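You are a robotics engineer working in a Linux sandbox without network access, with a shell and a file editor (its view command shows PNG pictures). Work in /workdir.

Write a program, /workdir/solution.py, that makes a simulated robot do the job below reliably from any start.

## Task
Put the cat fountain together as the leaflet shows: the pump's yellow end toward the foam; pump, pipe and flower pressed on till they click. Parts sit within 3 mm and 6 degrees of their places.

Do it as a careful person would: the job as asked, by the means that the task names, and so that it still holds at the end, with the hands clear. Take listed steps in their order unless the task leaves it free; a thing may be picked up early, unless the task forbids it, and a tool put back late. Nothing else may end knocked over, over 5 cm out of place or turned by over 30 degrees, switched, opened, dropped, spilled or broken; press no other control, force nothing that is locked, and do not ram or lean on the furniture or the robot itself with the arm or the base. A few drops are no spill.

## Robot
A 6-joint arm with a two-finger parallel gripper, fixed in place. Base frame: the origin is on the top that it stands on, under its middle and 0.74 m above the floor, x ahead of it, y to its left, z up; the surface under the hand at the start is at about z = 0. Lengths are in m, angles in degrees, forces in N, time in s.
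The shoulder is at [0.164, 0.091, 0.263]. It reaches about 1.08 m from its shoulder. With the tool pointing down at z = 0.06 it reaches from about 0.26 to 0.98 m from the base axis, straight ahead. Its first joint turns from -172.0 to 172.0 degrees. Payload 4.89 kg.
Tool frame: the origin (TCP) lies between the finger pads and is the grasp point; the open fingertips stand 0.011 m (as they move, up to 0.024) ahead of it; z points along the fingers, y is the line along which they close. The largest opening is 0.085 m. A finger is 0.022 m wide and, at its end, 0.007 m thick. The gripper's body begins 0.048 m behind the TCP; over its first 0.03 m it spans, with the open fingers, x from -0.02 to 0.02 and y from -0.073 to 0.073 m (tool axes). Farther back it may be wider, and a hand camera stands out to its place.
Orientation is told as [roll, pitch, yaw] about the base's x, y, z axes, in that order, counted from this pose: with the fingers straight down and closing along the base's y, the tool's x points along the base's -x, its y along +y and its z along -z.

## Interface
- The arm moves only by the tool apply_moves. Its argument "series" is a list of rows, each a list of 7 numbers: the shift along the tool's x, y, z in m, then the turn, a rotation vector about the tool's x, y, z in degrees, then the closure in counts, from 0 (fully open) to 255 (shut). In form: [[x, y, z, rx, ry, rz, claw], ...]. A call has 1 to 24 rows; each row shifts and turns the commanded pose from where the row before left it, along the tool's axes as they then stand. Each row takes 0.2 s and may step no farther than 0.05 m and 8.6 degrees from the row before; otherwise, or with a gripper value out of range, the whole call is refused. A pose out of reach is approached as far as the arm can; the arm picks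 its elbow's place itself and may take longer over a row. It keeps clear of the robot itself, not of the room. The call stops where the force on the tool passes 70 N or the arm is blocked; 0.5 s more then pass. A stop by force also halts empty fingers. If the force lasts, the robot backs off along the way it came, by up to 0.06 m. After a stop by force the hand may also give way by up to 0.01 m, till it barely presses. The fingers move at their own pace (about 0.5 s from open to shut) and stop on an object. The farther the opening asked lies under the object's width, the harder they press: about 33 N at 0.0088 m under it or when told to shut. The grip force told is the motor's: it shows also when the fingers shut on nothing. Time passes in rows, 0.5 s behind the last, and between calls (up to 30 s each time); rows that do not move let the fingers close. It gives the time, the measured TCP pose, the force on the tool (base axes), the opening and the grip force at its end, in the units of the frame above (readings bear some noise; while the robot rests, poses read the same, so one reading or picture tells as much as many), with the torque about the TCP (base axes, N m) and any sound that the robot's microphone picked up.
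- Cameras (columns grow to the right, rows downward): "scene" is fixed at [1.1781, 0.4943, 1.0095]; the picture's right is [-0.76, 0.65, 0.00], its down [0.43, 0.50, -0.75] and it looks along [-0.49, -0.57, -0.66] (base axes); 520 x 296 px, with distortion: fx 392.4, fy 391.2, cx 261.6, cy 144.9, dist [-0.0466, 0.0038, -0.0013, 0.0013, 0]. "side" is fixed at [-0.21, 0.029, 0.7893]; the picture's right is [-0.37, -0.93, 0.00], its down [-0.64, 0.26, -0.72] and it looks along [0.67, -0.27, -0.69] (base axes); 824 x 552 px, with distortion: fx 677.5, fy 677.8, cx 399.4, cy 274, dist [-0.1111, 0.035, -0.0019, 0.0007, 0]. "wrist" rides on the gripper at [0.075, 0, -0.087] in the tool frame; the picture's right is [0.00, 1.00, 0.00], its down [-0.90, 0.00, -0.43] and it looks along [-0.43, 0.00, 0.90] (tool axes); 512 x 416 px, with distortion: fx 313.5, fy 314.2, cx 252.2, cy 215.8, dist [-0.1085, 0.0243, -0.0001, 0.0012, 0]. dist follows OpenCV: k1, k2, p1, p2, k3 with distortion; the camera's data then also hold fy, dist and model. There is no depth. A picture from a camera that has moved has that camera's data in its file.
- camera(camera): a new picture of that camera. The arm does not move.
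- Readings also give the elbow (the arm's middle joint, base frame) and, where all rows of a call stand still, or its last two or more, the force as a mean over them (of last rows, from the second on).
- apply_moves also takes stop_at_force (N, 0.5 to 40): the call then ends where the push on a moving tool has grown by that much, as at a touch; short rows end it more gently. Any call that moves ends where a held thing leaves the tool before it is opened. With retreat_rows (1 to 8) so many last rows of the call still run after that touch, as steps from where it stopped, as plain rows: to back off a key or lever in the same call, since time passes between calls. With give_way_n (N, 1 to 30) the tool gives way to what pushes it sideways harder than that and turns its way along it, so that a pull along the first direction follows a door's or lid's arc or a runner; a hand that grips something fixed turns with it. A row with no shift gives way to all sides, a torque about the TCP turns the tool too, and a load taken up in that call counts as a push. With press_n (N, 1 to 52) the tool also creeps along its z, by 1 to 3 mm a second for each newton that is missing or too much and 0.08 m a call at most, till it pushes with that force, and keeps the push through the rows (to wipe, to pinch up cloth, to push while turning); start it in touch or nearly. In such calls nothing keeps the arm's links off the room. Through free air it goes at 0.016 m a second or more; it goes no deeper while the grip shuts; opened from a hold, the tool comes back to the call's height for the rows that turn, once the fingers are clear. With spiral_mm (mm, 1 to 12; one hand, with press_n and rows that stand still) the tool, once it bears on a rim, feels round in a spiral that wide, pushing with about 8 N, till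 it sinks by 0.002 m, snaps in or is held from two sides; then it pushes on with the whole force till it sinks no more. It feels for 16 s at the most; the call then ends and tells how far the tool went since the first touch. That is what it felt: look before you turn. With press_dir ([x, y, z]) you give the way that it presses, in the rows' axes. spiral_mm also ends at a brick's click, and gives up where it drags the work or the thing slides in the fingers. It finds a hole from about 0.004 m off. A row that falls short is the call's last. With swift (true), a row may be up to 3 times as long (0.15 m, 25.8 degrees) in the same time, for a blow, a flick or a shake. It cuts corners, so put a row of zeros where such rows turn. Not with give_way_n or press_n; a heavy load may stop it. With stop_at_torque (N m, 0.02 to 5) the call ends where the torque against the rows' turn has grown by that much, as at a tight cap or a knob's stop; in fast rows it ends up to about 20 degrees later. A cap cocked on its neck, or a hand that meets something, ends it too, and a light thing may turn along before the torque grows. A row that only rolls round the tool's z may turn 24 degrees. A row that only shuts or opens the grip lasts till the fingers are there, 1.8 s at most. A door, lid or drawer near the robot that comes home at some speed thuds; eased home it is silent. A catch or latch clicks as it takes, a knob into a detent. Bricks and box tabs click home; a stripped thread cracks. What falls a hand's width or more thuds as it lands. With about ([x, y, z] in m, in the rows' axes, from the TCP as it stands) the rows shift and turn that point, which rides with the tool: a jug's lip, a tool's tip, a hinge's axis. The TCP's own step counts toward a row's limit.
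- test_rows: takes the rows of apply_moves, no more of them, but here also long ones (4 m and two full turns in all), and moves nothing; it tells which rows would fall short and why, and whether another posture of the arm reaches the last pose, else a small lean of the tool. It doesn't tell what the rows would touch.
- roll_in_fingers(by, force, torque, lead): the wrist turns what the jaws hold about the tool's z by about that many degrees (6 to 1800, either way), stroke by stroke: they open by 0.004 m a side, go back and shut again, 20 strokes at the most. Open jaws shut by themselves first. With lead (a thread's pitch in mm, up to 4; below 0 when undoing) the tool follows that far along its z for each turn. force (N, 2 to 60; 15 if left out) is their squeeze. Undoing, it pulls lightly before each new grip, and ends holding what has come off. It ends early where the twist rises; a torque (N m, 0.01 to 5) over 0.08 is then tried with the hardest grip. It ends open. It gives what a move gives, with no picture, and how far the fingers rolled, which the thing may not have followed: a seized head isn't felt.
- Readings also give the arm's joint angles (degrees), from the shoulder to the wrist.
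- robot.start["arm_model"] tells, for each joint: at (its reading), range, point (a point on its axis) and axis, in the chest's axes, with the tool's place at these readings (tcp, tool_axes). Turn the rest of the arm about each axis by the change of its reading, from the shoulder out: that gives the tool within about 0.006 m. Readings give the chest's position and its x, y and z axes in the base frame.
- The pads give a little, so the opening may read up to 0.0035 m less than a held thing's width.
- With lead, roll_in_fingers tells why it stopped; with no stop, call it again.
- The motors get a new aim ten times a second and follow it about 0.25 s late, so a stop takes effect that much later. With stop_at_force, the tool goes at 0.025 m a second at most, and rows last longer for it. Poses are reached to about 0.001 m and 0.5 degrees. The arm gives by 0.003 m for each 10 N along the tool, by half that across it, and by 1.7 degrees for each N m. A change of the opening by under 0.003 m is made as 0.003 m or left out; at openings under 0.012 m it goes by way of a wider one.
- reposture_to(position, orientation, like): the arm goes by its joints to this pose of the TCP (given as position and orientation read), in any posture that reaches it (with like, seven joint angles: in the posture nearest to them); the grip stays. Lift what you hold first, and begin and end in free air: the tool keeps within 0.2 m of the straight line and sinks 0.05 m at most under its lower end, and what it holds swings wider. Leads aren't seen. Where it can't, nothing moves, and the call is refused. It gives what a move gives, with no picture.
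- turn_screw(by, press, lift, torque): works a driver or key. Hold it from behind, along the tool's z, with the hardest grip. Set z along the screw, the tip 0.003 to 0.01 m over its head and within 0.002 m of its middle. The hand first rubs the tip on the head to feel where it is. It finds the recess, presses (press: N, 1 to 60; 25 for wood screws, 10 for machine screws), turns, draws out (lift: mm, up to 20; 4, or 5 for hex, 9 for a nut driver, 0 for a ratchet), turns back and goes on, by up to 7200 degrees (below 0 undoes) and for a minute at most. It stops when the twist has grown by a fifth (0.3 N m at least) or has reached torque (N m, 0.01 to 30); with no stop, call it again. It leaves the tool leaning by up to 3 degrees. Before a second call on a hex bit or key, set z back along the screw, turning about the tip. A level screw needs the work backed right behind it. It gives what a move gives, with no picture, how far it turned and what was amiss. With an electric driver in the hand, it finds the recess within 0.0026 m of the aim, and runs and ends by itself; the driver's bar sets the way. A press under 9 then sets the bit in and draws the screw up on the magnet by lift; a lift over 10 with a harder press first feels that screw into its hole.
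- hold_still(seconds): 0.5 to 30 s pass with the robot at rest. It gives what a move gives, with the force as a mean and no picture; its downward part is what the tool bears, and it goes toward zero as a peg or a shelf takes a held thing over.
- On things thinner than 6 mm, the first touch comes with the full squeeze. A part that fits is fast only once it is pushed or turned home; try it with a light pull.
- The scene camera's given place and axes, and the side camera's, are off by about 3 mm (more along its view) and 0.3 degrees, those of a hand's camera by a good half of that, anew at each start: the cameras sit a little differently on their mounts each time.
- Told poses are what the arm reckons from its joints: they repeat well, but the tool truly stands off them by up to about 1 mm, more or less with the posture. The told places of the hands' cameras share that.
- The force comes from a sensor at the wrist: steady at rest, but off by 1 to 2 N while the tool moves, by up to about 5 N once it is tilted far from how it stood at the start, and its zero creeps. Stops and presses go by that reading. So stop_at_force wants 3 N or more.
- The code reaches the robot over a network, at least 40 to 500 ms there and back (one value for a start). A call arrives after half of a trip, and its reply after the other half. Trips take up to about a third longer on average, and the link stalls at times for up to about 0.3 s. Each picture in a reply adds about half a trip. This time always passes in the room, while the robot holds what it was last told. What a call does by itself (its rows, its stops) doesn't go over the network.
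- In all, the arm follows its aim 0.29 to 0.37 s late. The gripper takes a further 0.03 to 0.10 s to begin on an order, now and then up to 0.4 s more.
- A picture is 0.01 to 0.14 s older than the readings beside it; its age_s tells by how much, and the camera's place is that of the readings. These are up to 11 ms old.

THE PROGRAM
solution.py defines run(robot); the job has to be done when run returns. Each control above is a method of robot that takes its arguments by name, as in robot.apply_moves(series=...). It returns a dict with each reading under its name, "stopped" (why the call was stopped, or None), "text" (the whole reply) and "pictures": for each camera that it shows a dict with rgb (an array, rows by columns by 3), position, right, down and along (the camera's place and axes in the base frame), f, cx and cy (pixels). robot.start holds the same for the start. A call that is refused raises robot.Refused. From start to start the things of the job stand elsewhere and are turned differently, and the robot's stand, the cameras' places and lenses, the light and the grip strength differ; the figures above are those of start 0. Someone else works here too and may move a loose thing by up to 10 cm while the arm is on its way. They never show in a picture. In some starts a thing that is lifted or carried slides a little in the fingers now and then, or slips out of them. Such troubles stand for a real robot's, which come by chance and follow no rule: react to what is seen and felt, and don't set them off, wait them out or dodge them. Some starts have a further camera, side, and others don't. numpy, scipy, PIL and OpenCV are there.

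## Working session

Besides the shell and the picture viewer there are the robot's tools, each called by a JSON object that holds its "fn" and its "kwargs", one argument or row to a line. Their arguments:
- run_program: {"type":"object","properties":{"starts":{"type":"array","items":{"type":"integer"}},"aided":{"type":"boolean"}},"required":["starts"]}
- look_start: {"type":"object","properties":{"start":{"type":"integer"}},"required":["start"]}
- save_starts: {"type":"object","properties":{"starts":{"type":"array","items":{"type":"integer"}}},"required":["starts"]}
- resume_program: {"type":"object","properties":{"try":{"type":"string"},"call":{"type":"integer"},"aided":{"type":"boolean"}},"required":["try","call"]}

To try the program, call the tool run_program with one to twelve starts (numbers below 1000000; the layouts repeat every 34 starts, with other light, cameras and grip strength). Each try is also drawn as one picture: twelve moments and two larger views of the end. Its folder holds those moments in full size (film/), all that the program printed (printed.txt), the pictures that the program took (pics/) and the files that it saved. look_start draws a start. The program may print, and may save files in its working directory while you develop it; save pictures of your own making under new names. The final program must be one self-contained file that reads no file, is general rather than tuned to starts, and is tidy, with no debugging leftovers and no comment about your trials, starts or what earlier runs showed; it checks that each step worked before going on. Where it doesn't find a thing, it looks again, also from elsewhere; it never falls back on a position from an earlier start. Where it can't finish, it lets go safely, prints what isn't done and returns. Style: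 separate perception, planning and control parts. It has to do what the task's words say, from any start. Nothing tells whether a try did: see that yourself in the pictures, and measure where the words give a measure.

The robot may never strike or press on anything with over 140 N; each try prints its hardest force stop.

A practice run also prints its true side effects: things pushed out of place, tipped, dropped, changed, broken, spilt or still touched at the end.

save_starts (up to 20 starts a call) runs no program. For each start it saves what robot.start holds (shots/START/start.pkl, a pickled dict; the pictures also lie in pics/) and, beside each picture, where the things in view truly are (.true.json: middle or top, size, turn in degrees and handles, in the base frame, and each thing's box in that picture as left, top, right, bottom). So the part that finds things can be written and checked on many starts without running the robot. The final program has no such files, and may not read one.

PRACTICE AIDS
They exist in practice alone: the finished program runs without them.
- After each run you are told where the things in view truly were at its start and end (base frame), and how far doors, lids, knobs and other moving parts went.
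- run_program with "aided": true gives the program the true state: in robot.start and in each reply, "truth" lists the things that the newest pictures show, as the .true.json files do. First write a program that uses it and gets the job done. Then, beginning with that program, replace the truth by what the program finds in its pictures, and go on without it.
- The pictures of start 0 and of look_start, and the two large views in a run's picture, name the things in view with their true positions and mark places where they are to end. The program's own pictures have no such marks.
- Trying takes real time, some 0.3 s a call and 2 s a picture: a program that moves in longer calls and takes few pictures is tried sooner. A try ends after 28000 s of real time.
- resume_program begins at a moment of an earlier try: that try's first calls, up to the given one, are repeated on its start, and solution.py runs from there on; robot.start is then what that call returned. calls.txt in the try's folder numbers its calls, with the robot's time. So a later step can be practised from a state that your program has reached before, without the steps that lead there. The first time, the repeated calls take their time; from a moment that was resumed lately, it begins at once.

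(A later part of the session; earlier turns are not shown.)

{"fn": "run_program", "kwargs": {
  "starts": [34,35,42,44,45,46,47,48],
  "aided": true
}}

```text
start 34: the program ran to its end; ended at 743 s after 332 calls; force stops 0; side effects: none; picture: runs/015_start34/film.png
truly, at the start (base frame, m): fountain bowl middle [0.598, -0.195, 0.035], turned -23.0 degrees; foam strainer middle [0.566, -0.484, 0.014], turned 164.0 degrees; filter holder middle [0.344, -0.193, 0.015], turned 66.0 degrees; carbon filter middle [0.44, -0.413, 0.008], turned 12.0 degrees; carbon filter middle [0.319, -0.41, 0.008], turned -5.0 degrees; drinking dish middle [0.76, -0.412, 0.017], turned 168.0 degrees; fountain pump middle [0.837, -0.198, 0.02], turned 106.0 degrees; riser pipe middle [0.126, -0.236, 0.011], turned -27.0 degrees; flower spout middle [0.204, -0.45, 0.014], turned -48.0 degrees
truly, at the end (base frame, m): fountain bowl middle [0.598, -0.195, 0.035], turned -23.0 degrees; foam strainer middle [0.635, -0.21, 0.02], turned 157.0 degrees; filter holder middle [0.599, -0.195, 0.063], turned 158.0 degrees; carbon filter middle [0.651, -0.216, 0.06], turned -22.0 degrees; carbon filter middle [0.549, -0.174, 0.06], turned -23.0 degrees; drinking dish middle [0.599, -0.195, 0.081], turned 158.0 degrees; fountain pump middle [0.598, -0.195, 0.026], turned -23.0 degrees; riser pipe middle [0.598, -0.195, 0.076], turned 173.0 degrees; flower spout middle [0.598, -0.195, 0.118], turned -22.0 degrees
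pipe: there is no way to take the part there
pipe: there is no way to take the part there
The fountain is put together.

start 35: the program ran to its end; ended at 351 s after 209 calls; force stops 0; side effects: none; picture: runs/015_start35/film.png
truly, at the start (base frame, m): fountain bowl middle [0.437, -0.507, 0.035], turned 178.0 degrees; foam strainer middle [0.413, -0.164, 0.014], turned -80.0 degrees; filter holder middle [0.101, -0.661, 0.015], turned -91.0 degrees; carbon filter middle [0.534, -0.888, 0.008], turned -140.0 degrees; carbon filter middle [0.353, -0.677, 0.008], turned -141.0 degrees; drinking dish middle [0.238, -0.309, 0.017], turned -170.0 degrees; fountain pump middle [0.408, -0.349, 0.02], turned 42.0 degrees; riser pipe middle [0.281, -0.882, 0.011], turned 133.0 degrees; flower spout middle [0.247, -0.782, 0.014], turned -85.0 degrees
truly, at the end (base frame, m): fountain bowl middle [0.437, -0.508, 0.035], turned 178.0 degrees; foam strainer middle [0.397, -0.507, 0.02], turned -2.0 degrees; filter holder middle [0.437, -0.508, 0.063], turned -2.0 degrees; carbon filter middle [0.491, -0.51, 0.06], turned 178.0 degrees; carbon filter middle [0.382, -0.506, 0.06], turned 178.0 degrees; drinking dish middle [0.437, -0.507, 0.081], turned 178.0 degrees; fountain pump middle [0.437, -0.508, 0.026], turned 178.0 degrees; riser pipe middle [0.437, -0.508, 0.076], turned 40.0 degrees; flower spout middle [0.437, -0.508, 0.118], turned -61.0 degrees; leaflet middle [0.662, -0.535, 0.133], turned -91.0 degrees
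The fountain is put together.

start 42: the program ran to its end; ended at 160 s after 79 calls; force stops 0; side effects: none; picture: runs/015_start42/film.png
truly, at the start (base frame, m): fountain bowl middle [0.44, -0.139, 0.035], turned 63.0 degrees; foam strainer middle [0.382, 0.313, 0.014], turned 169.0 degrees; filter holder middle [0.595, -0.323, 0.015], turned -37.0 degrees; carbon filter middle [0.657, -0.086, 0.008], turned 140.0 degrees; carbon filter middle [0.895, -0.287, 0.008], turned 158.0 degrees; drinking dish middle [0.39, 0.117, 0.017], turned -145.0 degrees; fountain pump middle [0.485, 0.316, 0.02], turned -79.0 degrees; riser pipe middle [0.725, -0.186, 0.011], turned -61.0 degrees; flower spout middle [0.891, -0.088, 0.014], turned 75.0 degrees
truly, at the end (base frame, m): fountain bowl middle [0.44, -0.139, 0.035], turned 63.0 degrees; foam strainer middle [0.459, -0.103, 0.02], turned 62.0 degrees; filter holder middle [0.595, -0.323, 0.015], turned -37.0 degrees; carbon filter middle [0.657, -0.086, 0.008], turned 140.0 degrees; carbon filter middle [0.895, -0.287, 0.008], turned 158.0 degrees; drinking dish middle [0.39, 0.117, 0.017], turned -145.0 degrees; fountain pump middle [0.44, -0.139, 0.026], turned 62.0 degrees; riser pipe middle [0.758, -0.227, 0.01], turned 33.0 degrees; flower spout middle [0.891, -0.088, 0.014], turned 75.0 degrees; long oak board middle [0.983, -0.389, 0.008], turned -46.0 degrees; leaflet middle [0.759, 0.165, 0.133], turned -52.0 degrees
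pipe: the arm stopped on its way (stopped in row 6: the held thing left the tool; the commanded pose is now the measured one)
then: the part has left the fingers
then: the arm stopped on its way (None)
then: the arm stopped on its way (None)
then: the arm stopped on its way (None)
Stopped: the hand could not be freed
Not done: pipe, filter holder, first filter, second filter, dish, flower

start 44: the program ran to its end; ended at 393 s after 198 calls; force stops 0; side effects: none; picture: runs/015_start44/film.png
truly, at the start (base frame, m): fountain bowl middle [0.354, 0.042, 0.035], turned -45.0 degrees; foam strainer middle [0.312, 0.336, 0.014], turned 100.0 degrees; filter holder middle [0.486, -0.183, 0.015], turned 46.0 degrees; carbon filter middle [0.497, 0.201, 0.008], turned 41.0 degrees; carbon filter middle [0.755, -0.106, 0.008], turned -69.0 degrees; drinking dish middle [0.183, 0.199, 0.017], turned -63.0 degrees; fountain pump middle [0.128, 0.377, 0.02], turned 146.0 degrees; riser pipe middle [0.593, -0.071, 0.011], turned 178.0 degrees; flower spout middle [0.604, 0.071, 0.014], turned -71.0 degrees; leaflet middle [0.586, 0.364, 0.133], turned -46.0 degrees
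truly, at the end (base frame, m): fountain bowl middle [0.353, 0.043, 0.035], turned -45.0 degrees; foam strainer middle [0.381, 0.015, 0.02], turned 135.0 degrees; filter holder middle [0.353, 0.043, 0.063], turned 135.0 degrees; carbon filter middle [0.392, 0.004, 0.06], turned -45.0 degrees; carbon filter middle [0.315, 0.082, 0.06], turned -45.0 degrees; drinking dish middle [0.352, 0.043, 0.081], turned -45.0 degrees; fountain pump middle [0.353, 0.043, 0.026], turned -45.0 degrees; riser pipe middle [0.353, 0.043, 0.076], turned 77.0 degrees; flower spout middle [0.353, 0.043, 0.118], turned -104.0 degrees
The fountain is put together.

start 45: the program ran to its end; ended at 315 s after 200 calls; force stops 0; side effects: none; picture: runs/015_start45/film.png
truly, at the start (base frame, m): fountain bowl middle [0.612, -0.243, 0.035], turned 90.0 degrees; foam strainer middle [0.71, -0.466, 0.014], turned 132.0 degrees; filter holder middle [0.396, -0.144, 0.015], turned 93.0 degrees; carbon filter middle [0.414, -0.402, 0.008], turned 43.0 degrees; carbon filter middle [0.183, -0.363, 0.008], turned 175.0 degrees; drinking dish middle [0.906, -0.507, 0.017], turned 87.0 degrees; fountain pump middle [0.77, -0.28, 0.02], turned 176.0 degrees; riser pipe middle [0.301, -0.478, 0.011], turned -23.0 degrees; flower spout middle [0.298, -0.354, 0.014], turned -129.0 degrees; long oak board middle [-0.02, -0.42, 0.008], turned 179.0 degrees
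truly, at the end (base frame, m): fountain bowl middle [0.613, -0.243, 0.035], turned 90.0 degrees; foam strainer middle [0.612, -0.202, 0.02], turned 91.0 degrees; filter holder middle [0.612, -0.243, 0.063], turned 90.0 degrees; carbon filter middle [0.612, -0.189, 0.06], turned 91.0 degrees; carbon filter middle [0.612, -0.299, 0.06], turned -89.0 degrees; drinking dish middle [0.613, -0.243, 0.081], turned 90.0 degrees; fountain pump middle [0.613, -0.243, 0.026], turned 91.0 degrees; riser pipe middle [0.613, -0.243, 0.076], turned 165.0 degrees; flower spout middle [0.613, -0.243, 0.118], turned -90.0 degrees
The fountain is put together.

start 46: the program ran to its end; ended at 451 s after 239 calls; force stops 0; side effects: none; picture: runs/015_start46/film.png
truly, at the start (base frame, m): fountain bowl middle [0.537, -0.154, 0.035], turned 2.0 degrees; foam strainer middle [0.789, -0.26, 0.014], turned 128.0 degrees; filter holder middle [0.245, -0.254, 0.015], turned 158.0 degrees; carbon filter middle [0.419, -0.439, 0.008], turned 35.0 degrees; carbon filter middle [0.141, -0.488, 0.008], turned -106.0 degrees; drinking dish middle [0.649, -0.394, 0.017], turned 5.0 degrees; fountain pump middle [0.715, -0.271, 0.02], turned 175.0 degrees; riser pipe middle [0.147, -0.393, 0.011], turned -164.0 degrees; flower spout middle [0.491, -0.325, 0.014], turned -97.0 degrees
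truly, at the end (base frame, m): fountain bowl middle [0.537, -0.154, 0.035], turned 2.0 degrees; foam strainer middle [0.577, -0.153, 0.02], turned 2.0 degrees; filter holder middle [0.537, -0.154, 0.063], turned -178.0 degrees; carbon filter middle [0.593, -0.153, 0.06], turned 2.0 degrees; carbon filter middle [0.483, -0.157, 0.06], turned 2.0 degrees; drinking dish middle [0.538, -0.154, 0.081], turned 2.0 degrees; fountain pump middle [0.537, -0.154, 0.026], turned 1.0 degrees; riser pipe middle [0.537, -0.154, 0.076], turned -170.0 degrees; flower spout middle [0.537, -0.154, 0.118], turned -58.0 degrees
dish: the part has been moved
The fountain is put together.

start 47: the program ran to its end; ended at 789 s after 653 calls; force stops 0; side effects: none; picture: runs/015_start47/film.png
truly, at the start (base frame, m): fountain bowl middle [0.413, 0.066, 0.035], turned 3.0 degrees; foam strainer middle [0.165, 0.252, 0.014], turned 32.0 degrees; filter holder middle [0.717, 0.144, 0.015], turned 11.0 degrees; carbon filter middle [0.611, 0.456, 0.008], turned 48.0 degrees; carbon filter middle [0.848, 0.399, 0.008], turned 7.0 degrees; drinking dish middle [0.33, 0.28, 0.017], turned -3.0 degrees; fountain pump middle [0.135, 0.611, 0.02], turned 0.0 degrees; riser pipe middle [0.68, 0.265, 0.011], turned -177.0 degrees; flower spout middle [0.502, 0.358, 0.014], turned -143.0 degrees
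truly, at the end (base frame, m): fountain bowl middle [0.416, 0.071, 0.035], turned 3.0 degrees; foam strainer middle [0.455, 0.073, 0.02], turned -177.0 degrees; filter holder middle [0.416, 0.07, 0.063], turned 3.0 degrees; carbon filter middle [0.47, 0.074, 0.06], turned 3.0 degrees; carbon filter middle [0.362, 0.068, 0.06], turned 3.0 degrees; drinking dish middle [0.416, 0.072, 0.081], turned 3.0 degrees; fountain pump middle [0.416, 0.071, 0.026], turned 4.0 degrees; riser pipe middle [0.416, 0.071, 0.076], turned -116.0 degrees; flower spout middle [0.416, 0.071, 0.118], turned -177.0 degrees
pipe: the part has been moved
pipe: the fingers met something
dish: the part does not go in
dish: the part does not go in
then: there is no place to put the part down
dish: the part does not go in
dish: the part does not go in
The fountain is put together.

start 48: the program ran to its end; ended at 476 s after 241 calls; force stops 0; side effects: none; picture: runs/015_start48/film.png
truly, at the start (base frame, m): fountain bowl middle [0.379, -0.505, 0.035], turned -6.0 degrees; foam strainer middle [0.395, -0.121, 0.014], turned -89.0 degrees; filter holder middle [0.283, -0.723, 0.015], turned -93.0 degrees; carbon filter middle [0.544, -0.878, 0.008], turned -115.0 degrees; carbon filter middle [0.478, -0.684, 0.008], turned 121.0 degrees; drinking dish middle [0.403, -0.294, 0.017], turned -88.0 degrees; fountain pump middle [0.235, -0.353, 0.02], turned -173.0 degrees; riser pipe middle [0.051, -0.639, 0.011], turned 115.0 degrees; flower spout middle [0.041, -0.74, 0.014], turned -159.0 degrees
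truly, at the end (base frame, m): fountain bowl middle [0.379, -0.505, 0.035], turned -6.0 degrees; foam strainer middle [0.419, -0.509, 0.02], turned 174.0 degrees; filter holder middle [0.38, -0.505, 0.063], turned -6.0 degrees; carbon filter middle [0.325, -0.499, 0.06], turned 174.0 degrees; carbon filter middle [0.435, -0.511, 0.06], turned 174.0 degrees; drinking dish middle [0.379, -0.505, 0.081], turned 174.0 degrees; fountain pump middle [0.379, -0.505, 0.026], turned -6.0 degrees; riser pipe middle [0.379, -0.505, 0.076], turned -14.0 degrees; flower spout middle [0.379, -0.505, 0.118], turned -126.0 degrees; leaflet middle [0.666, -0.488, 0.133], turned -94.0 degrees
The fountain is put together.
```

```bash
cd /workdir/dev && cat show.sh brief.sh && ./show.sh 015_42 | tail -60 | cut -c1-220
```

```text
#!/bin/bash
# show.sh 009_37
sed -e 's/np.float64//g' -e "s/stopped in row [0-9]*: the force on the tool changed by as much as was asked;.*/TOUCH/" /workdir/runs/${1/_/_start}/log.txt | awk '/\] view /{v=$3; next} {if(v){printf "v%s ",v; v=""} print}'
#!/bin/bash
for d in /workdir/runs/$1*; do echo "== $(basename $d)"; sed -e 's/np.float64//g' $d/log.txt | grep -E "${2:-^[^[]|CHECK|slid|snap|mount|landmarks|left the tool|thud|top }" | cut -c1-170; done
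v4 [20] leaflet [ 0.    0.42 -0.09] 0.82 44
[20] spot [('pipe', 0.44, '0.9,-0.8,0'), ('pipe', 0.31, '-1.2,2.1,178'), ('pipe', 0.28, '-160.3,-40.9,1'), ('pipe', 0.24, '-140.3,-54.2,29'), ('holder', 0.69, '0.2,-1.2,0'), ('dish', 0.29, '200.8,-426.6,-71'), ('filter',
[20] missing ['pump', 'foam', 'filter', 'dish', 'flower']
v5 [30] spot [('foam', 0.75, '1.0,-0.3,-1'), ('dish', 0.61, '1.4,-1.0,-0')]
[30] missing ['pump', 'filter', 'flower']
v6 [42] leaflet [-1.74  0.01 -0.01] 0.83 75
[42] spot [('pipe', 0.41, '0.7,-1.5,-0'), ('pipe', 0.3, '0.5,-1.0,180'), ('flower', 0.65, '1.6,-0.3,-1'), ('filter', 0.77, '1.7,-1.3,0'), ('filter', 0.73, '1.0,-0.5,-0')]
[42] missing ['pump']
v7 [50] spot [('pipe', 0.29, '-214.5,-114.8,116'), ('pipe', 0.29, '-136.7,-65.7,34'), ('holder', 0.69, '-0.1,-1.4,0'), ('dish', 0.35, '205.4,-457.7,-72')]
[50] missing ['pump']
v8 [62] leaflet [-1.25 -1.42  0.54] 0.56 189
[62] spot [('pump', 0.38, '0.9,0.3,-1'), ('foam', 0.62, '0.2,-0.0,-1'), ('filter', 0.35, '-2.8,0.8,-6')]
[62] missing []
[62] PLAN pump True 0.2 0.03 0.0
v9 [76] lying pump 0.33 0.9,0.5,-0 0.17
v10 [78] lying pump 0.4 0.9,0.3,-1 0.22
[84] gripped 0.04 0.04 28.5
v11 [86] held pump fast [0.02 0.1  0.  ] [0.   0.43 0.09] [0.61 0.63 0.61 0.61 0.62]
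v12 [94] held pump slid-sag [-0.67 -0.06  3.82] [ 0.01  0.73 -0.45] [0.42 0.46 0.43 0.64 0.67]
[95] fountain [-0.14  0.15 -0.02 -0.1 ] 0.61 348 0.6,-0.5,-1
v13 [98] held pump fast [0.13 0.27 0.07] [0.   0.29 0.16] [0.67 0.68 0.68 0.68 0.68]
[98] fountain [ 0.45 -0.34  0.25  0.03] 0.39 185 1.1,-0.2,-0
[101]    > TOUCH
[101] touch pump [-0.07 -0.42  1.43] [-0.09 -0.04 -0.15] [-0.2 -0.3  1.3] True
[102] push [-0.8  0.5  6.2] 0.3
[103] push [-1.7  0.9  9.5] 0.4
[104] push [-2.8  1.5 15.5] 0.6
[106]    > heard: snap
[106] push [-5.2  2.  19.6] 1.4
v14 [110] fountain [-0.27  0.1  -0.17 -0.03] 0.54 538 0.9,-0.4,-0
[110] CHECK pump [-0.18  0.09  0.  ] [ 0.    0.   -0.62] 0.65 [1.32 0.5  0.55] [ 0.8  -2.82 -0.71] 0.7 True
[110] PLAN foam True 0.07 0.0 0.0
v15 [115] lying foam 0.75 -0.1,-0.4,-1 1.02
v16 [117] lying foam 0.75 0.3,-0.5,-1 0.35
[123] gripped 0.03 0.04 11.9
v17 [125] held foam slid-sag [-0.01 -0.19  3.22] [ 0.02 -0.1  -0.21] [0.43 0.38 0.3  0.79 0.8 ]
v18 [130] held foam fast [-0.38 -0.04 -0.02] [-0.   -0.07  0.01] [0.79 0.79 0.78 0.78 0.79]
[130] fountain [ 0.31  0.17 -0.06 -0.03] 0.51 435 0.9,-0.1,-0
v19 [133] held foam fast [-0.64  0.19 -0.08] [-0.01 -0.05  0.01] [0.6  0.6  0.61 0.61 0.6 ]
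[133] fountain [-0.   -0.09  0.06  0.19] 0.41 303 1.0,-0.1,-0
[138]    > TOUCH
[138] touch foam [-0.37 -0.04 -0.72] [0.01 0.15 0.03] [-0.2  0.   0.7] True
v20 [141] fountain [-0.1   0.01 -0.08  0.02] 0.55 587 0.9,-0.2,-1
[141] CHECK foam [ 0.23 -0.08  0.  ] [0.   0.   0.59] 0.65 [-7.09 -0.29  0.42] [-0.17 16.94  0.43] 0.81 False
[141] PLAN pipe True 2.61 50.0 42.6
v21 [146] lying pipe 0.51 0.7,-1.0,-0 0.17
v22 [148] lying pipe 0.51 0.6,-0.9,-0 0.07
[153] gripped 0.02 0.02 29.0
[155]    > stopped in row 6: the held thing left the tool; the commanded pose is now the measured one
pipe: the arm stopped on its way (stopped in row 6: the held thing left the tool; the commanded pose is now the measured one)
v23 [155] held pipe fast [-0.07  0.    0.01] [-0.   -0.01  0.  ] [0.01 0.01 0.01 0.06 0.08]
then: the part has left the fingers
[158]    > out of reach, approached as far as the arm can: row 1 (row 1: joint 3 at its end (1 is at the shoulder); short by 0.011 m and 0.0 degrees)
then: the arm stopped on its way (None)
[159]    > out of reach, approached as far as the arm can: row 1 (row 1: joint 3 at its end (1 is at the shoulder); short by 0.013 m and 0.0 degrees)
then: the arm stopped on its way (None)
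[160]    > out of reach, approached as far as the arm can: row 1 (row 1: joint 3 at its end (1 is at the shoulder); short by 0.013 m and 0.0 degrees)
then: the arm stopped on its way (None)
Stopped: the hand could not be freed
Not done: pipe, filter holder, first filter, second filter, dish, flower
```

```bash
cd /workdir/dev && cat src/a7_arm.py src/a8_scout.py
```

```text
# ======================================================================================
# Control: the arm
# ======================================================================================

class Setback(Exception):
    """Something went wrong in a way that looking again may mend."""


class Arm:
    """Moves the hand. Rows build on the commanded pose, so that is tracked here as the aim."""

    def __init__(self, robot):
        self.robot, self.claw = robot, 0
        self.clicks = self.pops = 0
        self._read(robot.start)
        self.aim = self.tool

    def _read(self, reply):
        rotation = Rotation.from_euler("xyz", reply["orientation"], degrees=True).as_matrix()
        self.tool = pose(rotation, reply["position"]) @ POINTING_DOWN
        self.opening, self.force = reply["grip_width"], np.array(reply["contact_force"])
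        self.grip_force = reply["finger_force"]  #dev
        self.stopped = reply.get("stopped")
        self.clicks += bool(re.search("heard:.*(snap|click)", reply.get("text", "")))
        self.pops += bool(re.search("heard:.*pop", reply.get("text", "")))
        log_reply(self, reply)  #dev

    def _send(self, tools, **options):
        steps = [inverse(a) @ b for a, b in zip([self.aim] + tools, tools)]
        rows = [[*map(float, step[:3, 3]), *map(float, rotation_vector(step)), self.claw] for step in steps]
        self._read(self.robot.apply_moves(series=rows, **options))
        self.aim = self.tool if self.stopped else tools[-1]

    def follow(self, tools):
        """Goes through free air, a row for each pose."""
        for first in range(0, len(tools), 24):
            self._send(tools[first:first + 24])
            if self.stopped or distance(self.aim, self.tool) > 0.008:
                self.aim = self.tool
                raise Setback(f"the arm stopped on its way ({self.stopped})")
        astray = distance(self.aim, self.tool) > 0.002 or turn_between(self.aim, self.tool) > 1
        self.aim = between(self.aim, self.tool, 1.0 if astray else 0.3)

    def move(self, goal, length=0.02):
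        self.follow(straight(self.aim, goal, length))

    def feel(self, goal, force=4.0, length=0.003):
        """Goes straight toward the goal until it touches something; tells whether it did."""
        start = self.aim
        way = goal[:3, 3] - start[:3, 3]
        self._send(straight(start, goal, max(length, np.linalg.norm(way) / 23)), stop_at_force=force)
        if self.stopped and "row's line" in self.stopped:
            self.aim = between(start, goal, (self.tool[:3, 3] - start[:3, 3]) @ way / (way @ way))
        return bool(self.stopped)

    def press_till_click(self, force, depth):
        """Pushes down step by step, up to this force and depth, and eases off.

        It ends at the first click, unless a joint has popped open that may need a click of its own.
        """
        start, clicks, top, rest = self.aim, self.clicks, self.tool[2, 3], self.force[2]
        for _ in range(12):
            self._send([raised(self.aim, -0.001), raised(self.aim, -0.002)])
            log("push", self.force, (top - self.tool[2, 3]) * 1e3)  #dev
            done = self.clicks > clicks and not self.pops
            sunk = top - self.tool[2, 3] > depth + 0.002 * self.pops
            if done or sunk or self.stopped or self.force[2] - rest > force:
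                break
        self._send(straight(self.aim, self.tool if self.stopped else raised(start, self.tool[2, 3] - top), 0.004))

    def set_opening(self, opening, wait=True):
        self.claw = int(np.clip(round(255 * (1 - opening / WIDEST)), 0, 255))
        if wait:
            self.wait()

    def wait(self):
        self._send([self.aim])

    def asked_opening(self):
        return WIDEST * (1 - self.claw / 255)


# ======================================================================================
# Control: looking
# ======================================================================================

class Scout:
    """Carries the hand camera about, and keeps the record of the room up to date."""

    def __init__(self, robot, arm):
        self.robot, self.arm = robot, arm
        self.mount_error = np.eye(4)
        self.room = None
        self.phantoms = []
        self.leaflet_views = []

    def shoot(self):
        picture = self.robot.camera(camera="wrist")["pictures"]["wrist"]
        view = View(picture, self.arm.tool, self.arm.opening)
        view.camera = view.told @ self.mount_error
        if self.room and self.room.held:
            self.room.held.pose = self.arm.tool @ inverse(self.room.hold.tool)
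        log_view(self, picture, view)  #dev
        return view

    def space(self):
        return free_space(self.room, self.arm.asked_opening())

    def travel(self, goal):
        route = self.space().route(self.arm.aim, goal)
        if route is None:
            raise Setback("there is no clear way")
        self.arm.follow(route)

    def look_at(self, point, span, subject=None, unlike=()):
        """A picture of a point from about this far, or None if the camera cannot get there."""
        space = self.space()
        for scale in (1.0, 0.8, 1.25):
            for tool in viewpoints(self.room, space, self.arm.aim, point, scale * span, subject, unlike)[:3]:
                route = space.route(self.arm.aim, tool)
                if route:
                    self.arm.follow(route)
                    return self.shoot()
        return None

    def find_room(self):
        """Finds the bowl and the leaflet by the fixed cameras, else by turning the hand where it is."""
        views = [View(picture) for name, picture in self.robot.start["pictures"].items() if name != "wrist"]
        home = self.arm.aim
        for yaw in (0, 70, 140, -70, -140, None):
            landmarks = find_landmarks(views)
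            if landmarks:
                self.room = Room(*landmarks)
                return
            if yaw is not None and Space([], WIDEST).least_clearance(home, home @ turn(Z, yaw)) > 0:
                self.arm.move(home @ turn(Z, yaw))
                views.append(self.shoot())
                self.arm.move(home)
        raise Setback("the bowl and the leaflet were not found")

    def measure_bowl(self):
        """Looks at the empty bowl from three sides, which also tells how the camera sits on the hand."""
        room, views = self.room, []
        for span in (0.27, 0.22, 0.3):
            centre = moved(room.bowl.pose, (0, 0, 0.04))
            view = self.look_at(centre, span, room.bowl, [view.tool for view in views])
            if view is None:
                raise Setback("the bowl cannot be looked at")
            found = Overhead(view, centre, 0.25, 0.002, room.screens(room.bowl)).find(BOWL)
            log("bowl", [round(float(f.score), 2) for f in found], found and off_truth(BOWL, found[0].pose))  #dev
            if found and found[0].score > 0.3:
                views = [other for other in views if distance(found[0].pose, room.bowl.pose) < 0.012] + [view]
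                room.bowl.pose = levelled(found[0].pose)
        if len(views) < 2:
            raise Setback("the bowl is not where it seemed to be")
        fits = [calibrate(views, Thing(BOWL, room.bowl.pose @ turn(Z, yaw)), room.screens(room.bowl)) for yaw in (0, 180)]
        self.mount_error, found = max(fits, key=lambda fit: fit[1].score)
        log("mount", self.mount_error[:3, 3] * 1e3, rotation_vector(self.mount_error), [f[1].score for f in fits], off_truth(BOWL, found.pose))  #dev
        room.bowl.pose = found.pose

    def search(self, near, spread, lost=None):
        """Looks over the table, from a point outward, until a lost kind, or else all that is missing, is found."""
        room, known, sightings = self.room, list(self.room.loose), []
        for span in (0.28, 0.36) if lost else (0.42, 0.28):
            coverage = Coverage(room, near, spread)
            while (point := coverage.next_point(span)) is not None:
                view = self.look_at(point, span)
                if view is None:
                    continue
                self.track_leaflet(view)
                coverage.cover(view, span)
                room.loose = list(known)
                for score, thing in spot_parts(view, room, point):
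                    doubts = sum(other.kind is thing.kind and distance(other.pose, thing.pose) < 0.02
                                 for other in self.phantoms)
                    sightings.append((score * 0.7 ** doubts, thing))
                room.admit(sightings)
                log("missing", [k.name for k in room.missing()])  #dev
                if not room.missing() or (lost and lost not in room.missing()):
                    return

    def confirm(self, thing):
        """Measures a loose part from where the hand is, and tells whether it lies just as it did before."""
        before, found = thing.pose, measure_lying(self.shoot(), self.room, thing)
        if found.score < 0.85 * thing.kind.plain:
            self.room.loose.remove(thing)
            self.phantoms.append(thing)
            raise Setback("the part is not where it was seen")
        thing.pose = found.pose
        if distance(before, thing.pose) > 0.012 or turn_between(before, thing.pose) > 12:
            raise Setback("the part has been moved")
        return distance(before, thing.pose) < 0.0025 and turn_between(before, thing.pose) < 3

    def track_leaflet(self, view):
        """Makes the leaflet's pose more exact with the first few pictures that show it."""
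        if len(self.leaflet_views) < 5 and share_seen(view, LEAFLET.shape, self.room.leaflet.pose) > 0.1:
            self.leaflet_views.append(view)
            self.room.leaflet.pose = measure_leaflet(self.leaflet_views, self.room)

    def track_fountain(self, view, sigma=(0.003, 0.003, 1.5)):
        """Follows the bowl in a picture, if it shows there; tells whether it stands where it stood."""
        before, found = self.room.bowl.pose, measure_fountain(view, self.room, sigma=sigma)
        if found and found.score < 0.3:
            found = max(found, find_fountain(view, self.room) or found, key=lambda sighting: sighting.score)
            if found.score < 0.3:
                return False
        if found:
            self.room.move_fountain(found.pose)
        return distance(before, self.room.bowl.pose) < 0.008

    def review_fountain(self):
        """Looks at the bowl from farther off, and from other sides if need be."""
        room, tools = self.room, []
        for span in (0.26, 0.34, 0.42):
            view = self.look_at(moved(room.bowl.pose, (0, 0, 0.07)), span, room.bowl, tools)
            if view and (self.track_fountain(view) or self.track_fountain(view)):
                return view
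            tools.append(self.arm.aim)
        raise Setback("the bowl was not found again")
```

```bash
cd /workdir/dev && tail -14 ../runs/015_start42/calls.txt | cut -c1-400; cat src/a5_plan.py
```

```text
66 146.1 s apply_moves
67 146.2 s camera
68 147.8 s apply_moves
69 148.0 s camera
70 149.8 s apply_moves
71 151.8 s apply_moves
72 152.9 s apply_moves
73 155.1 s apply_moves
74 155.2 s camera
75 156.3 s apply_moves
76 157.5 s apply_moves
77 158.4 s apply_moves
78 159.3 s apply_moves
79 160.2 s apply_moves
# ======================================================================================
# Planning: the arm and the room
# ======================================================================================

SHOULDER = np.array([0.06, 0.0, 0.2631])
UPPER_ARM, FOREARM, SIDE_STEP, WRIST_LINK, HAND_LENGTH = 0.425, 0.392, 0.134, 0.1, 0.242
JOINTS_LOW = np.array([-168.0, -30.0, 14.0, -60.0, 20.0, -171.0])
JOINTS_HIGH = np.array([168.0, 108.0, 157.5, 268.0, 160.0, 171.0])
TABLE = Solid.box((-3, -3, -1), (3, 3, 0))
STAND = [Solid.box((-0.125, -0.22, 0.07), (0.148, 0.122, 0.1)), Solid.drum(0.12, 0.0, 0.07),
         Solid.drum(0.075, 0.1, 0.2).at(shift(0.06))]
POLE = Solid.drum(0.03, 0.1, 1.2).at(shift(-0.08, -0.168))
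ROW_LENGTH, ROW_TURN = 0.04, 7.5


def cross(a, b):
    return np.array([a[1] * b[2] - a[2] * b[1], a[2] * b[0] - a[0] * b[2], a[0] * b[1] - a[1] * b[0]])


def joints_for(tool):
    """The elbow-up joint angles for a tool pose, or None."""
    ahead = tool[:3, 2]
    wrist = tool[:3, 3] - HAND_LENGTH * ahead - SHOULDER
    radius = np.hypot(wrist[0], wrist[1])
    if radius < SIDE_STEP + 0.01:
        return None
    pan = np.arctan2(wrist[1], wrist[0]) - np.arcsin(SIDE_STEP / radius)
    out, side = np.array([np.cos(pan), np.sin(pan), 0.0]), np.array([-np.sin(pan), np.cos(pan), 0.0])
    link = unit(cross(ahead, side))
    far, high = (wrist - WRIST_LINK * link) @ out, wrist[2] - WRIST_LINK * link[2]
    cosine = (far ** 2 + high ** 2 - UPPER_ARM ** 2 - FOREARM ** 2) / (2 * UPPER_ARM * FOREARM)
    if abs(cosine) > 1:
        return None
    elbow = np.arccos(cosine)
    lift = np.arctan2(far, high) - np.arctan2(FOREARM * np.sin(elbow), UPPER_ARM + FOREARM * cosine)
    pitch = lift + elbow + np.pi / 2 - np.arctan2(link @ out, link[2])
    roll = np.arctan2(cross(tool[:3, 0], link) @ ahead, -link @ tool[:3, 0])
    return np.degrees([pan, lift, elbow, pitch, np.arccos(np.clip(ahead @ side, -1, 1)), roll])


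def balls(start, end, radius, count):
    return np.c_[np.linspace(start, end, count), np.full(count, radius)]


def posture(joints):
    """The tool's pose, and the shoulder with the upper arm, the forearm and the wrist as balls."""
    pan, lift, elbow, pitch, swing, roll = np.radians(joints)
    out, side = np.array([np.cos(pan), np.sin(pan), 0.0]), np.array([-np.sin(pan), np.cos(pan), 0.0])
    upper, lower, link = (out * np.sin(angle) + Z * np.cos(angle)
                          for angle in (lift, lift + elbow, lift + elbow + np.pi / 2 - pitch))
    bend = SHOULDER + UPPER_ARM * upper
    end = bend + FOREARM * lower
    wrist = end + SIDE_STEP * side + WRIST_LINK * link
    ahead = side * np.cos(swing) + cross(side, link) * np.sin(swing)
    x = -link * np.cos(roll) - cross(ahead, link) * np.sin(roll)
    tool = pose(np.column_stack([x, cross(ahead, x), ahead]), wrist + HAND_LENGTH * ahead)
    near = np.vstack([balls(SHOULDER, SHOULDER + 0.16 * side, 0.06, 4), balls(SHOULDER - 0.1 * Z, SHOULDER, 0.06, 3),
                      balls(SHOULDER + 0.138 * side, bend + 0.138 * side, 0.052, 9)])
    middle = np.vstack([balls(bend, bend + 0.138 * side, 0.06, 4), balls(bend, end, 0.04, 9)])
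    far = np.vstack([balls(end - 0.013 * side, end + 0.127 * side, 0.042, 4),
                     balls(wrist - 0.11 * link, wrist + 0.01 * link, 0.042, 4),
                     balls(wrist - 0.02 * ahead, wrist + 0.07 * ahead, 0.042, 3)])
    return tool, near, middle, far


class Bodies:
    """Many solids, to be measured against many balls at once."""

    def __init__(self, solids):
        self.normals = np.vstack([solid.normals for solid in solids])
        self.offsets = np.concatenate([solid.offsets for solid in solids])
        self.firsts = np.cumsum([0] + [len(solid.offsets) for solid in solids[:-1]])

    def gap(self, rows):
        gaps = np.maximum.reduceat(self.normals @ rows[:, :3].T - self.offsets[:, None], self.firsts)
        return float((gaps.min(axis=0) - rows[:, 3]).min())


def straight(start, goal, length=ROW_LENGTH):
    """Poses along the straight line to the goal, one for each row."""
    count = int(np.ceil(max(distance(start, goal) / length, turn_between(start, goal) / ROW_TURN, 1)))
    return [between(start, goal, (index + 1) / count) for index in range(count)]


class Space:
    """Where the hand can be among some solids, at one opening and with what it holds."""

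    STAND, POLE = Bodies(STAND), Bodies([POLE])

    def __init__(self, solids, opening, load=np.zeros((0, 3))):
        self.room = Bodies([TABLE] + solids)
        self.hand = np.vstack([hand_balls(opening), np.c_[load, np.zeros(len(load))]])

    def clearance(self, tool):
        """The gap to the room; below zero also where the arm cannot take this pose."""
        joints = joints_for(tool)
        if joints is None:
            return -1.0
        slack = 0.02 * min((joints - JOINTS_LOW).min(), (JOINTS_HIGH - joints).min())
        _, near, middle, far = posture(joints)
        hand = np.c_[moved(tool, self.hand[:, :3]), self.hand[:, 3]]
        outer = np.vstack([hand, far])
        own = min((spatial.distance.cdist(outer[:, :3], near[:, :3]) - outer[:, 3:] - near[:, 3]).min(),
                  self.STAND.gap(outer), self.POLE.gap(np.vstack([outer, middle, near])))
        thick = hand[:, 3] > 0
        return min(slack, 5 * (own - 0.014), self.room.gap(hand[~thick]),
                   self.room.gap(np.vstack([hand[thick], far, middle])) - 0.008)

    def least_clearance(self, start, goal):
        least = self.clearance(start)
        for tool in straight(start, goal, 0.012):
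            if least < 0:
                break
            least = min(least, self.clearance(tool))
        return least

    def _sweep(self, first, last, needed):
        """The poses of a move by the joints, one for each row, or None if it comes too close."""
        rough = [posture(joints)[0] for joints in np.linspace(first, last, 9)]
        rows = 8 * max(max(distance(a, b) / ROW_LENGTH, turn_between(a, b) / ROW_TURN) for a, b in zip(rough, rough[1:]))
        tools = [posture(joints)[0] for joints in np.linspace(first, last, 2 * int(rows + 1) + 1)[1:]]
        if all(self.clearance(tool) >= needed(tool) for tool in tools[3::4] + tools):
            return tools[1::2]
        return None

    def route(self, start, goal):
        """A clear way to the goal, as direct as may be, or None."""
        return self._route(start, goal, 0.025) or self._route(start, goal, 0.008)

    def _route(self, start, goal, margin):
        ends = [(end, self.clearance(end) - 0.002) for end in (start, goal)]
        if ends[0][1] < -0.9 or ends[1][1] < -0.002:
            return None

        def needed(tool):
            return min([margin] + [gap + 0.15 * distance(tool, end) for end, gap in ends])

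        stops = [start, goal] + [via for via in detours(start) + detours(goal) if self.clearance(via) >= needed(via)]
        joints = [joints_for(stop) for stop in stops]
        lengths = np.array([[0.02 + distance(a, b) + turn_between(a, b) / 900 for a in stops] for b in stops])
        sweeps = {}
        while True:
            before = csgraph.dijkstra(lengths, indices=0, return_predecessors=True)[1]
            if before[1] < 0:
                return None
            legs = [(before[1], 1)]
            while legs[0][0] != 0:
                legs.insert(0, (before[legs[0][0]], legs[0][0]))
            for a, b in legs:
                sweeps[a, b] = sweeps.get((a, b)) or self._sweep(joints[a], joints[b], needed)
                if not sweeps[a, b]:
                    lengths[a, b] = 0
                    break
            else:
                return [tool for leg in legs for tool in sweeps[leg]]


def detours(tool):
    """Poses by which to leave or reach a tight one: higher up, farther back, aside, or upright at an easy radius."""
    vias = [raised(tool, height) for height in (0.04, 0.09, 0.15)] + [tool @ shift(z=-back) for back in (0.05, 0.12)]
    vias += [shift(x, y, z) @ tool for x, y in circle(0.07, 6) for z in (0.01, 0.05)]
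    joints = joints_for(tool)
    for lift, elbow in ((10.0, 122.0), (0.0, 112.0), (25.0, 85.0)):
        vias.append(posture([np.clip(joints[0], -90, 90), lift, elbow, lift + elbow, 90.0, joints[5]])[0])
    return vias
```

```bash
cd /workdir/dev && cat src/a6_tasks.py src/a0b_hand.py
```

```text
# ======================================================================================
# Planning: holds, stopovers and viewpoints
# ======================================================================================

BACK_OFF = 0.04
Grip = namedtuple("Grip", "cost opening")
Transfer = namedtuple("Transfer", "cost hold target opening")


def tilt(tool):
    return angle_between(tool[:3, 2], -Z)


def variants(kind, seat):
    """All poses in which a kind fills this seat."""
    return [seat @ turn(Z, yaw) for yaw in np.arange(0, 360, kind.period)]


def outline_points(kind):
    """Points all over a part, to keep it clear of the room while it is carried."""
    points = kind.shape.samples[:, :3]
    return points[np.unique(np.rint(points / 0.012), axis=0, return_index=True)[1]]


def lifted(tool):
    """Just clear of the table, and back the way that the hand came."""
    return raised(tool, 0.012) @ shift(z=-0.02)


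def hover_height(kind, seat):
    """How far over its seat a part is measured before it goes in."""
    return max(kind.entry + 0.025, 0.095 - seat[2, 3])


def rise_from(room, thing):
    """How far a part has to go straight up to be out of the bowl; None for one on the table."""
    inside = (np.abs((inverse(room.bowl.pose) @ thing.pose)[:2, 3]) < (0.1, 0.075)).all()
    return hover_height(thing.kind, thing.pose) if inside else None


class Site:
    """A part at one pose among other solids: how the hand can take it there, or leave it."""

    def __init__(self, kind, where, solids, rise=None, spares=(0.018, 0.012, 0.007), open_side=np.zeros(3)):
        self.where, self.rise, self.spares, self.open_side = where, rise, spares, open_side
        self.solids, self.own = solids, Thing(kind, where).solids()
        self.spaces, self.grips = {}, {}

    def _fits(self, hold, opening):
        if opening not in self.spaces:
            self.spaces[opening] = Space(self.solids + self.own, opening), Space(self.solids, opening)
        beside, holding = self.spaces[opening]
        tool = self.where @ hold.tool
        shut = tool @ shift(z=tip_reach(hold.width) - tip_reach(opening))
        return (beside.least_clearance(shut, tool @ shift(z=-BACK_OFF)) > 0.001
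                and holding.least_clearance(tool, raised(tool, self.rise) if self.rise else lifted(tool)) > 0.001)

    def grip(self, hold):
        """The widest opening that fits for this hold and what it costs, or None."""
        if id(hold) not in self.grips:
            tool, grip = self.where @ hold.tool, None
            if tilt(tool) < 66 and self._fits(hold, hold.width + self.spares[-1]):
                spare = next(spare for spare in self.spares if self._fits(hold, hold.width + spare))
                cost = (tilt(tool) / 45) ** 2 + 40 * (self.spares[0] - spare) + 0.2 * (joints_for(tool)[5] / 170) ** 4
                grip = Grip(cost + 0.3 * max(0.0, -tool[:3, 0] @ self.open_side), hold.width + spare)
            self.grips[id(hold)] = grip
        return self.grips[id(hold)]


def best_transfer(holds, source, targets, limit=np.inf):
    """The cheapest way to take a part from one site to one of some others, or None."""
    def least_cost(hold, site):
        return hold.cost + (tilt(source.where @ hold.tool) / 45) ** 2 + 1.5 * (tilt(site.where @ hold.tool) / 45) ** 2

    best = None
    for least, hold, site in sorted(((least_cost(hold, site), hold, site) for hold in holds for site in targets),
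                                    key=lambda option: option[0]):
        if least >= (best.cost if best else limit):
            break
        take = source.grip(hold)
        leave = take and site.grip(hold)
        if leave:
            swing = abs(joints_for(source.where @ hold.tool)[5] - joints_for(site.where @ hold.tool)[5])
            cost = hold.cost + take.cost + 1.5 * leave.cost + swing / 900
            if cost < (best.cost if best else limit):
                best = Transfer(cost, hold, site.where, take.opening)
    return best


def stopovers(kind, rest, source, solids, spots):
    """Sites on the bare table where a part can be put down in this rest pose, the handiest first."""
    room = Bodies(solids + STAND)
    points = outline_points(kind)
    places = []
    for spot, yaw in itertools.product(spots, range(0, 360, 30)):
        where = flat_pose(*spot, yaw) @ rest
        gap = room.gap(np.c_[moved(where, points), np.zeros(len(points))])
        if gap > 0.02:
            awkward = abs(np.linalg.norm(spot - SHOULDER[:2]) - 0.55)
            places.append((distance(source, where) + 2 * awkward - 3 * min(gap, 0.08), len(places), where))
    return [Site(kind, where, solids, spares=(0.012, 0.007)) for *_, where in sorted(places)]


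def seat_site(room, step, where, solids):
    """A seat as a site. The camera sees it best from the side away from the bowl's middle."""
    outward = unit(room.bowl.pose[:3, :2] @ step.seat[:2, 3])
    return Site(step.kind, where, solids, hover_height(step.kind, where), (0.01, 0.006), outward)


def plan_transfer(room, thing, step, banned):
    """How to bring a part to its seat, and True; where no one hold does it well, to a stopover, and False."""
    kind, solids = thing.kind, room.obstacles(thing)
    holds = [hold for hold in kind.holds
             if all(turn_between(thing.pose @ hold.tool, tool) > 12 or distance(thing.pose @ hold.tool, tool) > 0.011
                    for tool in banned)]
    source = Site(kind, thing.pose, solids, rise_from(room, thing))
    seats = [seat_site(room, step, where, solids) for where in variants(kind, room.seat(step))]
    direct = best_transfer(holds, source, seats)
    if direct and direct.cost < kind.fair_cost:
        return direct, True
    takers = [hold for hold in holds if source.grip(hold)]
    givers = [hold for hold in holds if any(site.grip(hold) for site in seats)]
    sites = stopovers(kind, kind.rests[0], thing.pose, solids, room.spots())[:150] if takers and givers else []
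    for limit, site in itertools.product((kind.fair_cost, direct.cost - 0.5 if direct else np.inf), sites):
        first = best_transfer(givers, site, seats, limit) and best_transfer(takers, source, [site])
        if first:
            return first, False
    if sites and not direct:
        # A tumbled part needs room to be set upright, so it is first moved as it lies.
        for site in stopovers(kind, kind.rest_like(thing.pose), thing.pose, solids, room.spots())[:60]:
            first = best_transfer(holds, site, sites[:24]) and best_transfer(takers, source, [site])
            if first:
                return first, False
    return direct, True


def plan_lift(space, tool, rise):
    """The way up from a pick: out of the bowl, or, where there is room, above all that lies about."""
    if rise:
        return straight(tool, raised(tool, rise), 0.006)
    tops = [raised(lifted(tool), height) for height in (0.045, 0.025)]
    top = next((top for top in tops if space.least_clearance(lifted(tool), top) > 0.004), None)
    way = straight(tool, raised(tool, 0.012), 0.006) + [lifted(tool)]
    return way if top is None else way + straight(lifted(tool), top, 0.025)


def plan_peek(space, kind, where, hold):
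    """The tool's pose over the bowl. A part as wide as the bowl is held aside, lest it hide the bowl from the camera."""
    tool = where @ hold.tool
    camera = (hold.tool @ CAMERA_MOUNT)[:3, 3] * (1, 1, 0)
    overhang = (outline_points(kind) @ unit(camera)).max() - np.linalg.norm(camera)
    aside = where @ shift(*(-unit(camera) * (0.016 + 0.8 * max(0.0, overhang)))) @ hold.tool
    return aside if kind.radius > 0.09 and space.least_clearance(aside, tool) > 0.003 else tool


def plan_release(hold, sites):
    """The first of these sites at which a part held this way can be let go, and the opening for it."""
    for site in sites:
        grip = site.grip(hold)
        if grip:
            return site.where, grip.opening
    return None, None


def plan_press(room, thing):
    """The most upright pose in which the shut fingertips rest on a part's top, or None."""
    space = Space(room.obstacles(thing), 0.0)
    top = moved(thing.pose, (0.0, 0.0, thing.kind.knob))
    for lean in (0, 8, -8, 16, -16, 25, -25):
        tools = [flat_pose(*top[:2], yaw, top[2]) @ turn(Y, lean) @ POINTING_DOWN @ shift(z=-tip_reach(0.0))
                 for yaw in range(0, 360, 30)]
        tools = [tool for tool in tools if space.least_clearance(tool, raised(tool, 0.03)) > 0.003]
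        if tools:
            return min(tools, key=lambda tool: abs(joints_for(tool)[5]))
    return None


def free_space(room, opening):
    """Where the hand can go, with what it holds."""
    if not room.held:
        return Space(room.obstacles(), opening)
    return Space(room.obstacles(), room.hold.width, moved(inverse(room.hold.tool), outline_points(room.held.kind)))


def viewpoints(room, space, tool, point, span, subject=None, unlike=()):
    """Tool poses whose camera sees a point from this far, the best first: near the tool, and unlike some others."""
    joints, screens, options = joints_for(tool), room.screens(subject), []
    for yaw, lean in itertools.product(range(0, 360, 30), (0, 25, -20, 45)):
        option = flat_pose(*point[:2], yaw, point[2]) @ turn(Y, lean) @ POINTING_DOWN @ inverse(CAMERA_MOUNT @ shift(z=span))
        if space.clearance(option) > 0.03:
            to_camera = inverse(option @ CAMERA_MOUNT)
            hidden = any(solid.at(to_camera).hides(moved(to_camera, [point]))[0] for solid in screens)
            alike = sum(max(0.0, 100 - turn_between(option, other)) / 30 for other in unlike)
            cost = abs(lean - 10) / 60 + 3 * hidden + alike + np.abs(joints_for(option) - joints).max() / 200
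            options.append((cost, len(options), option))
    return [option for *_, option in sorted(options)]


class Coverage:
    """Which parts of the table are still to be looked at, those near a point first."""

    def __init__(self, room, near, spread):
        self.room, self.cells = room, room.cells(0.04)
        self.wanted = np.exp(-np.linalg.norm(self.cells[:, :2] - near[:2], axis=1) / spread)
        self.apart = spatial.distance.cdist(self.cells, self.cells)

    def next_point(self, span):
        """Where to look from this far, or None when all has been seen."""
        if (self.wanted > 0).mean() < 0.03:
            return None
        index = np.argmax(np.exp(-(2 * self.apart / span) ** 2) @ self.wanted * (0.3 + (self.wanted > 0)))
        self.wanted[self.apart[index] < 0.2 * span] = 0
        return self.cells[index] + 0.03 * Z

    def cover(self, view, span):
        seen = moved(inverse(view.camera), self.cells)
        screens = STAND + self.room.leaflet.solids()
        hidden = np.any([solid.hides(seen) for solid in view.blockers(screens)], axis=0)
        self.wanted[view.contains(view.pixels(seen), 35) & (seen[:, 2] < 1.45 * span) & ~hidden] = 0


# ======================================================================================
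# Hand model
# ======================================================================================

WIDEST = 0.0853
PAD = 0.011
POINTING_DOWN = pose(np.diag([-1.0, 1.0, -1.0]))
CAMERA_MOUNT = shift(0.075, 0.0, -0.0878) @ turn(Y, -25.5) @ turn(Z, 90)


def tip_reach(opening):
    """How far the fingertips stand ahead of the tool's origin; they swing on an arc."""
    return np.sqrt(0.0571 ** 2 - (0.0376 - (0.085 - opening) / 2) ** 2) - 0.032


def hand_balls(opening):
    """The hand as rows of x, y, z and radius in the tool's frame."""
    inner, tip = opening / 2, tip_reach(opening)
    outline = np.array([(0.02, 0.007, -0.06), (PAD, inner, tip - 0.0375), (PAD, inner, tip), (PAD, inner + 0.007, tip),
                        (0.0135, inner + 0.013, tip - 0.02), (0.0135, inner + 0.018, tip - 0.0375),
                        (0.0195, inner + 0.032, tip - 0.051), (0.02, 0.07, -0.075)])
    rail = np.vstack([np.linspace(a, b, 2 + int(np.linalg.norm(b - a) / 0.008)) for a, b in zip(outline, outline[1:])])
    fingers = np.vstack([rail * (x, y, 1) for x in (-1, 0, 1) for y in (-1, 1)])
    palm = [(0, 0, -0.068, 0.02), (0, 0, -0.1, 0.041), (0, 0, -0.13, 0.041), (0, 0, -0.16, 0.041)]
    camera = [(0.079, 0, -0.097, 0.03), (0.05, 0, -0.125, 0.025)]
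    return np.vstack([np.c_[fingers, np.zeros(len(fingers))], palm, camera])


def hand_solids(opening):
    """What the hand hides from its own camera, in the tool's frame."""
    inner, tip = opening / 2, tip_reach(opening)
    solids = [Solid.box((-0.04, -0.04, -0.2), (0.021, 0.04, -0.047))]
    for side in (-1, 1):
        solids.append(Solid.box((-0.0125, side * (inner - 0.0003), tip - 0.04), (0.0125, side * (inner + 0.014), tip + 0.001)))
        solids.append(Solid.box((-0.02, side * (inner - 0.002), -0.08), (0.02, side * (inner + 0.033), tip - 0.036)))
    return solids
```

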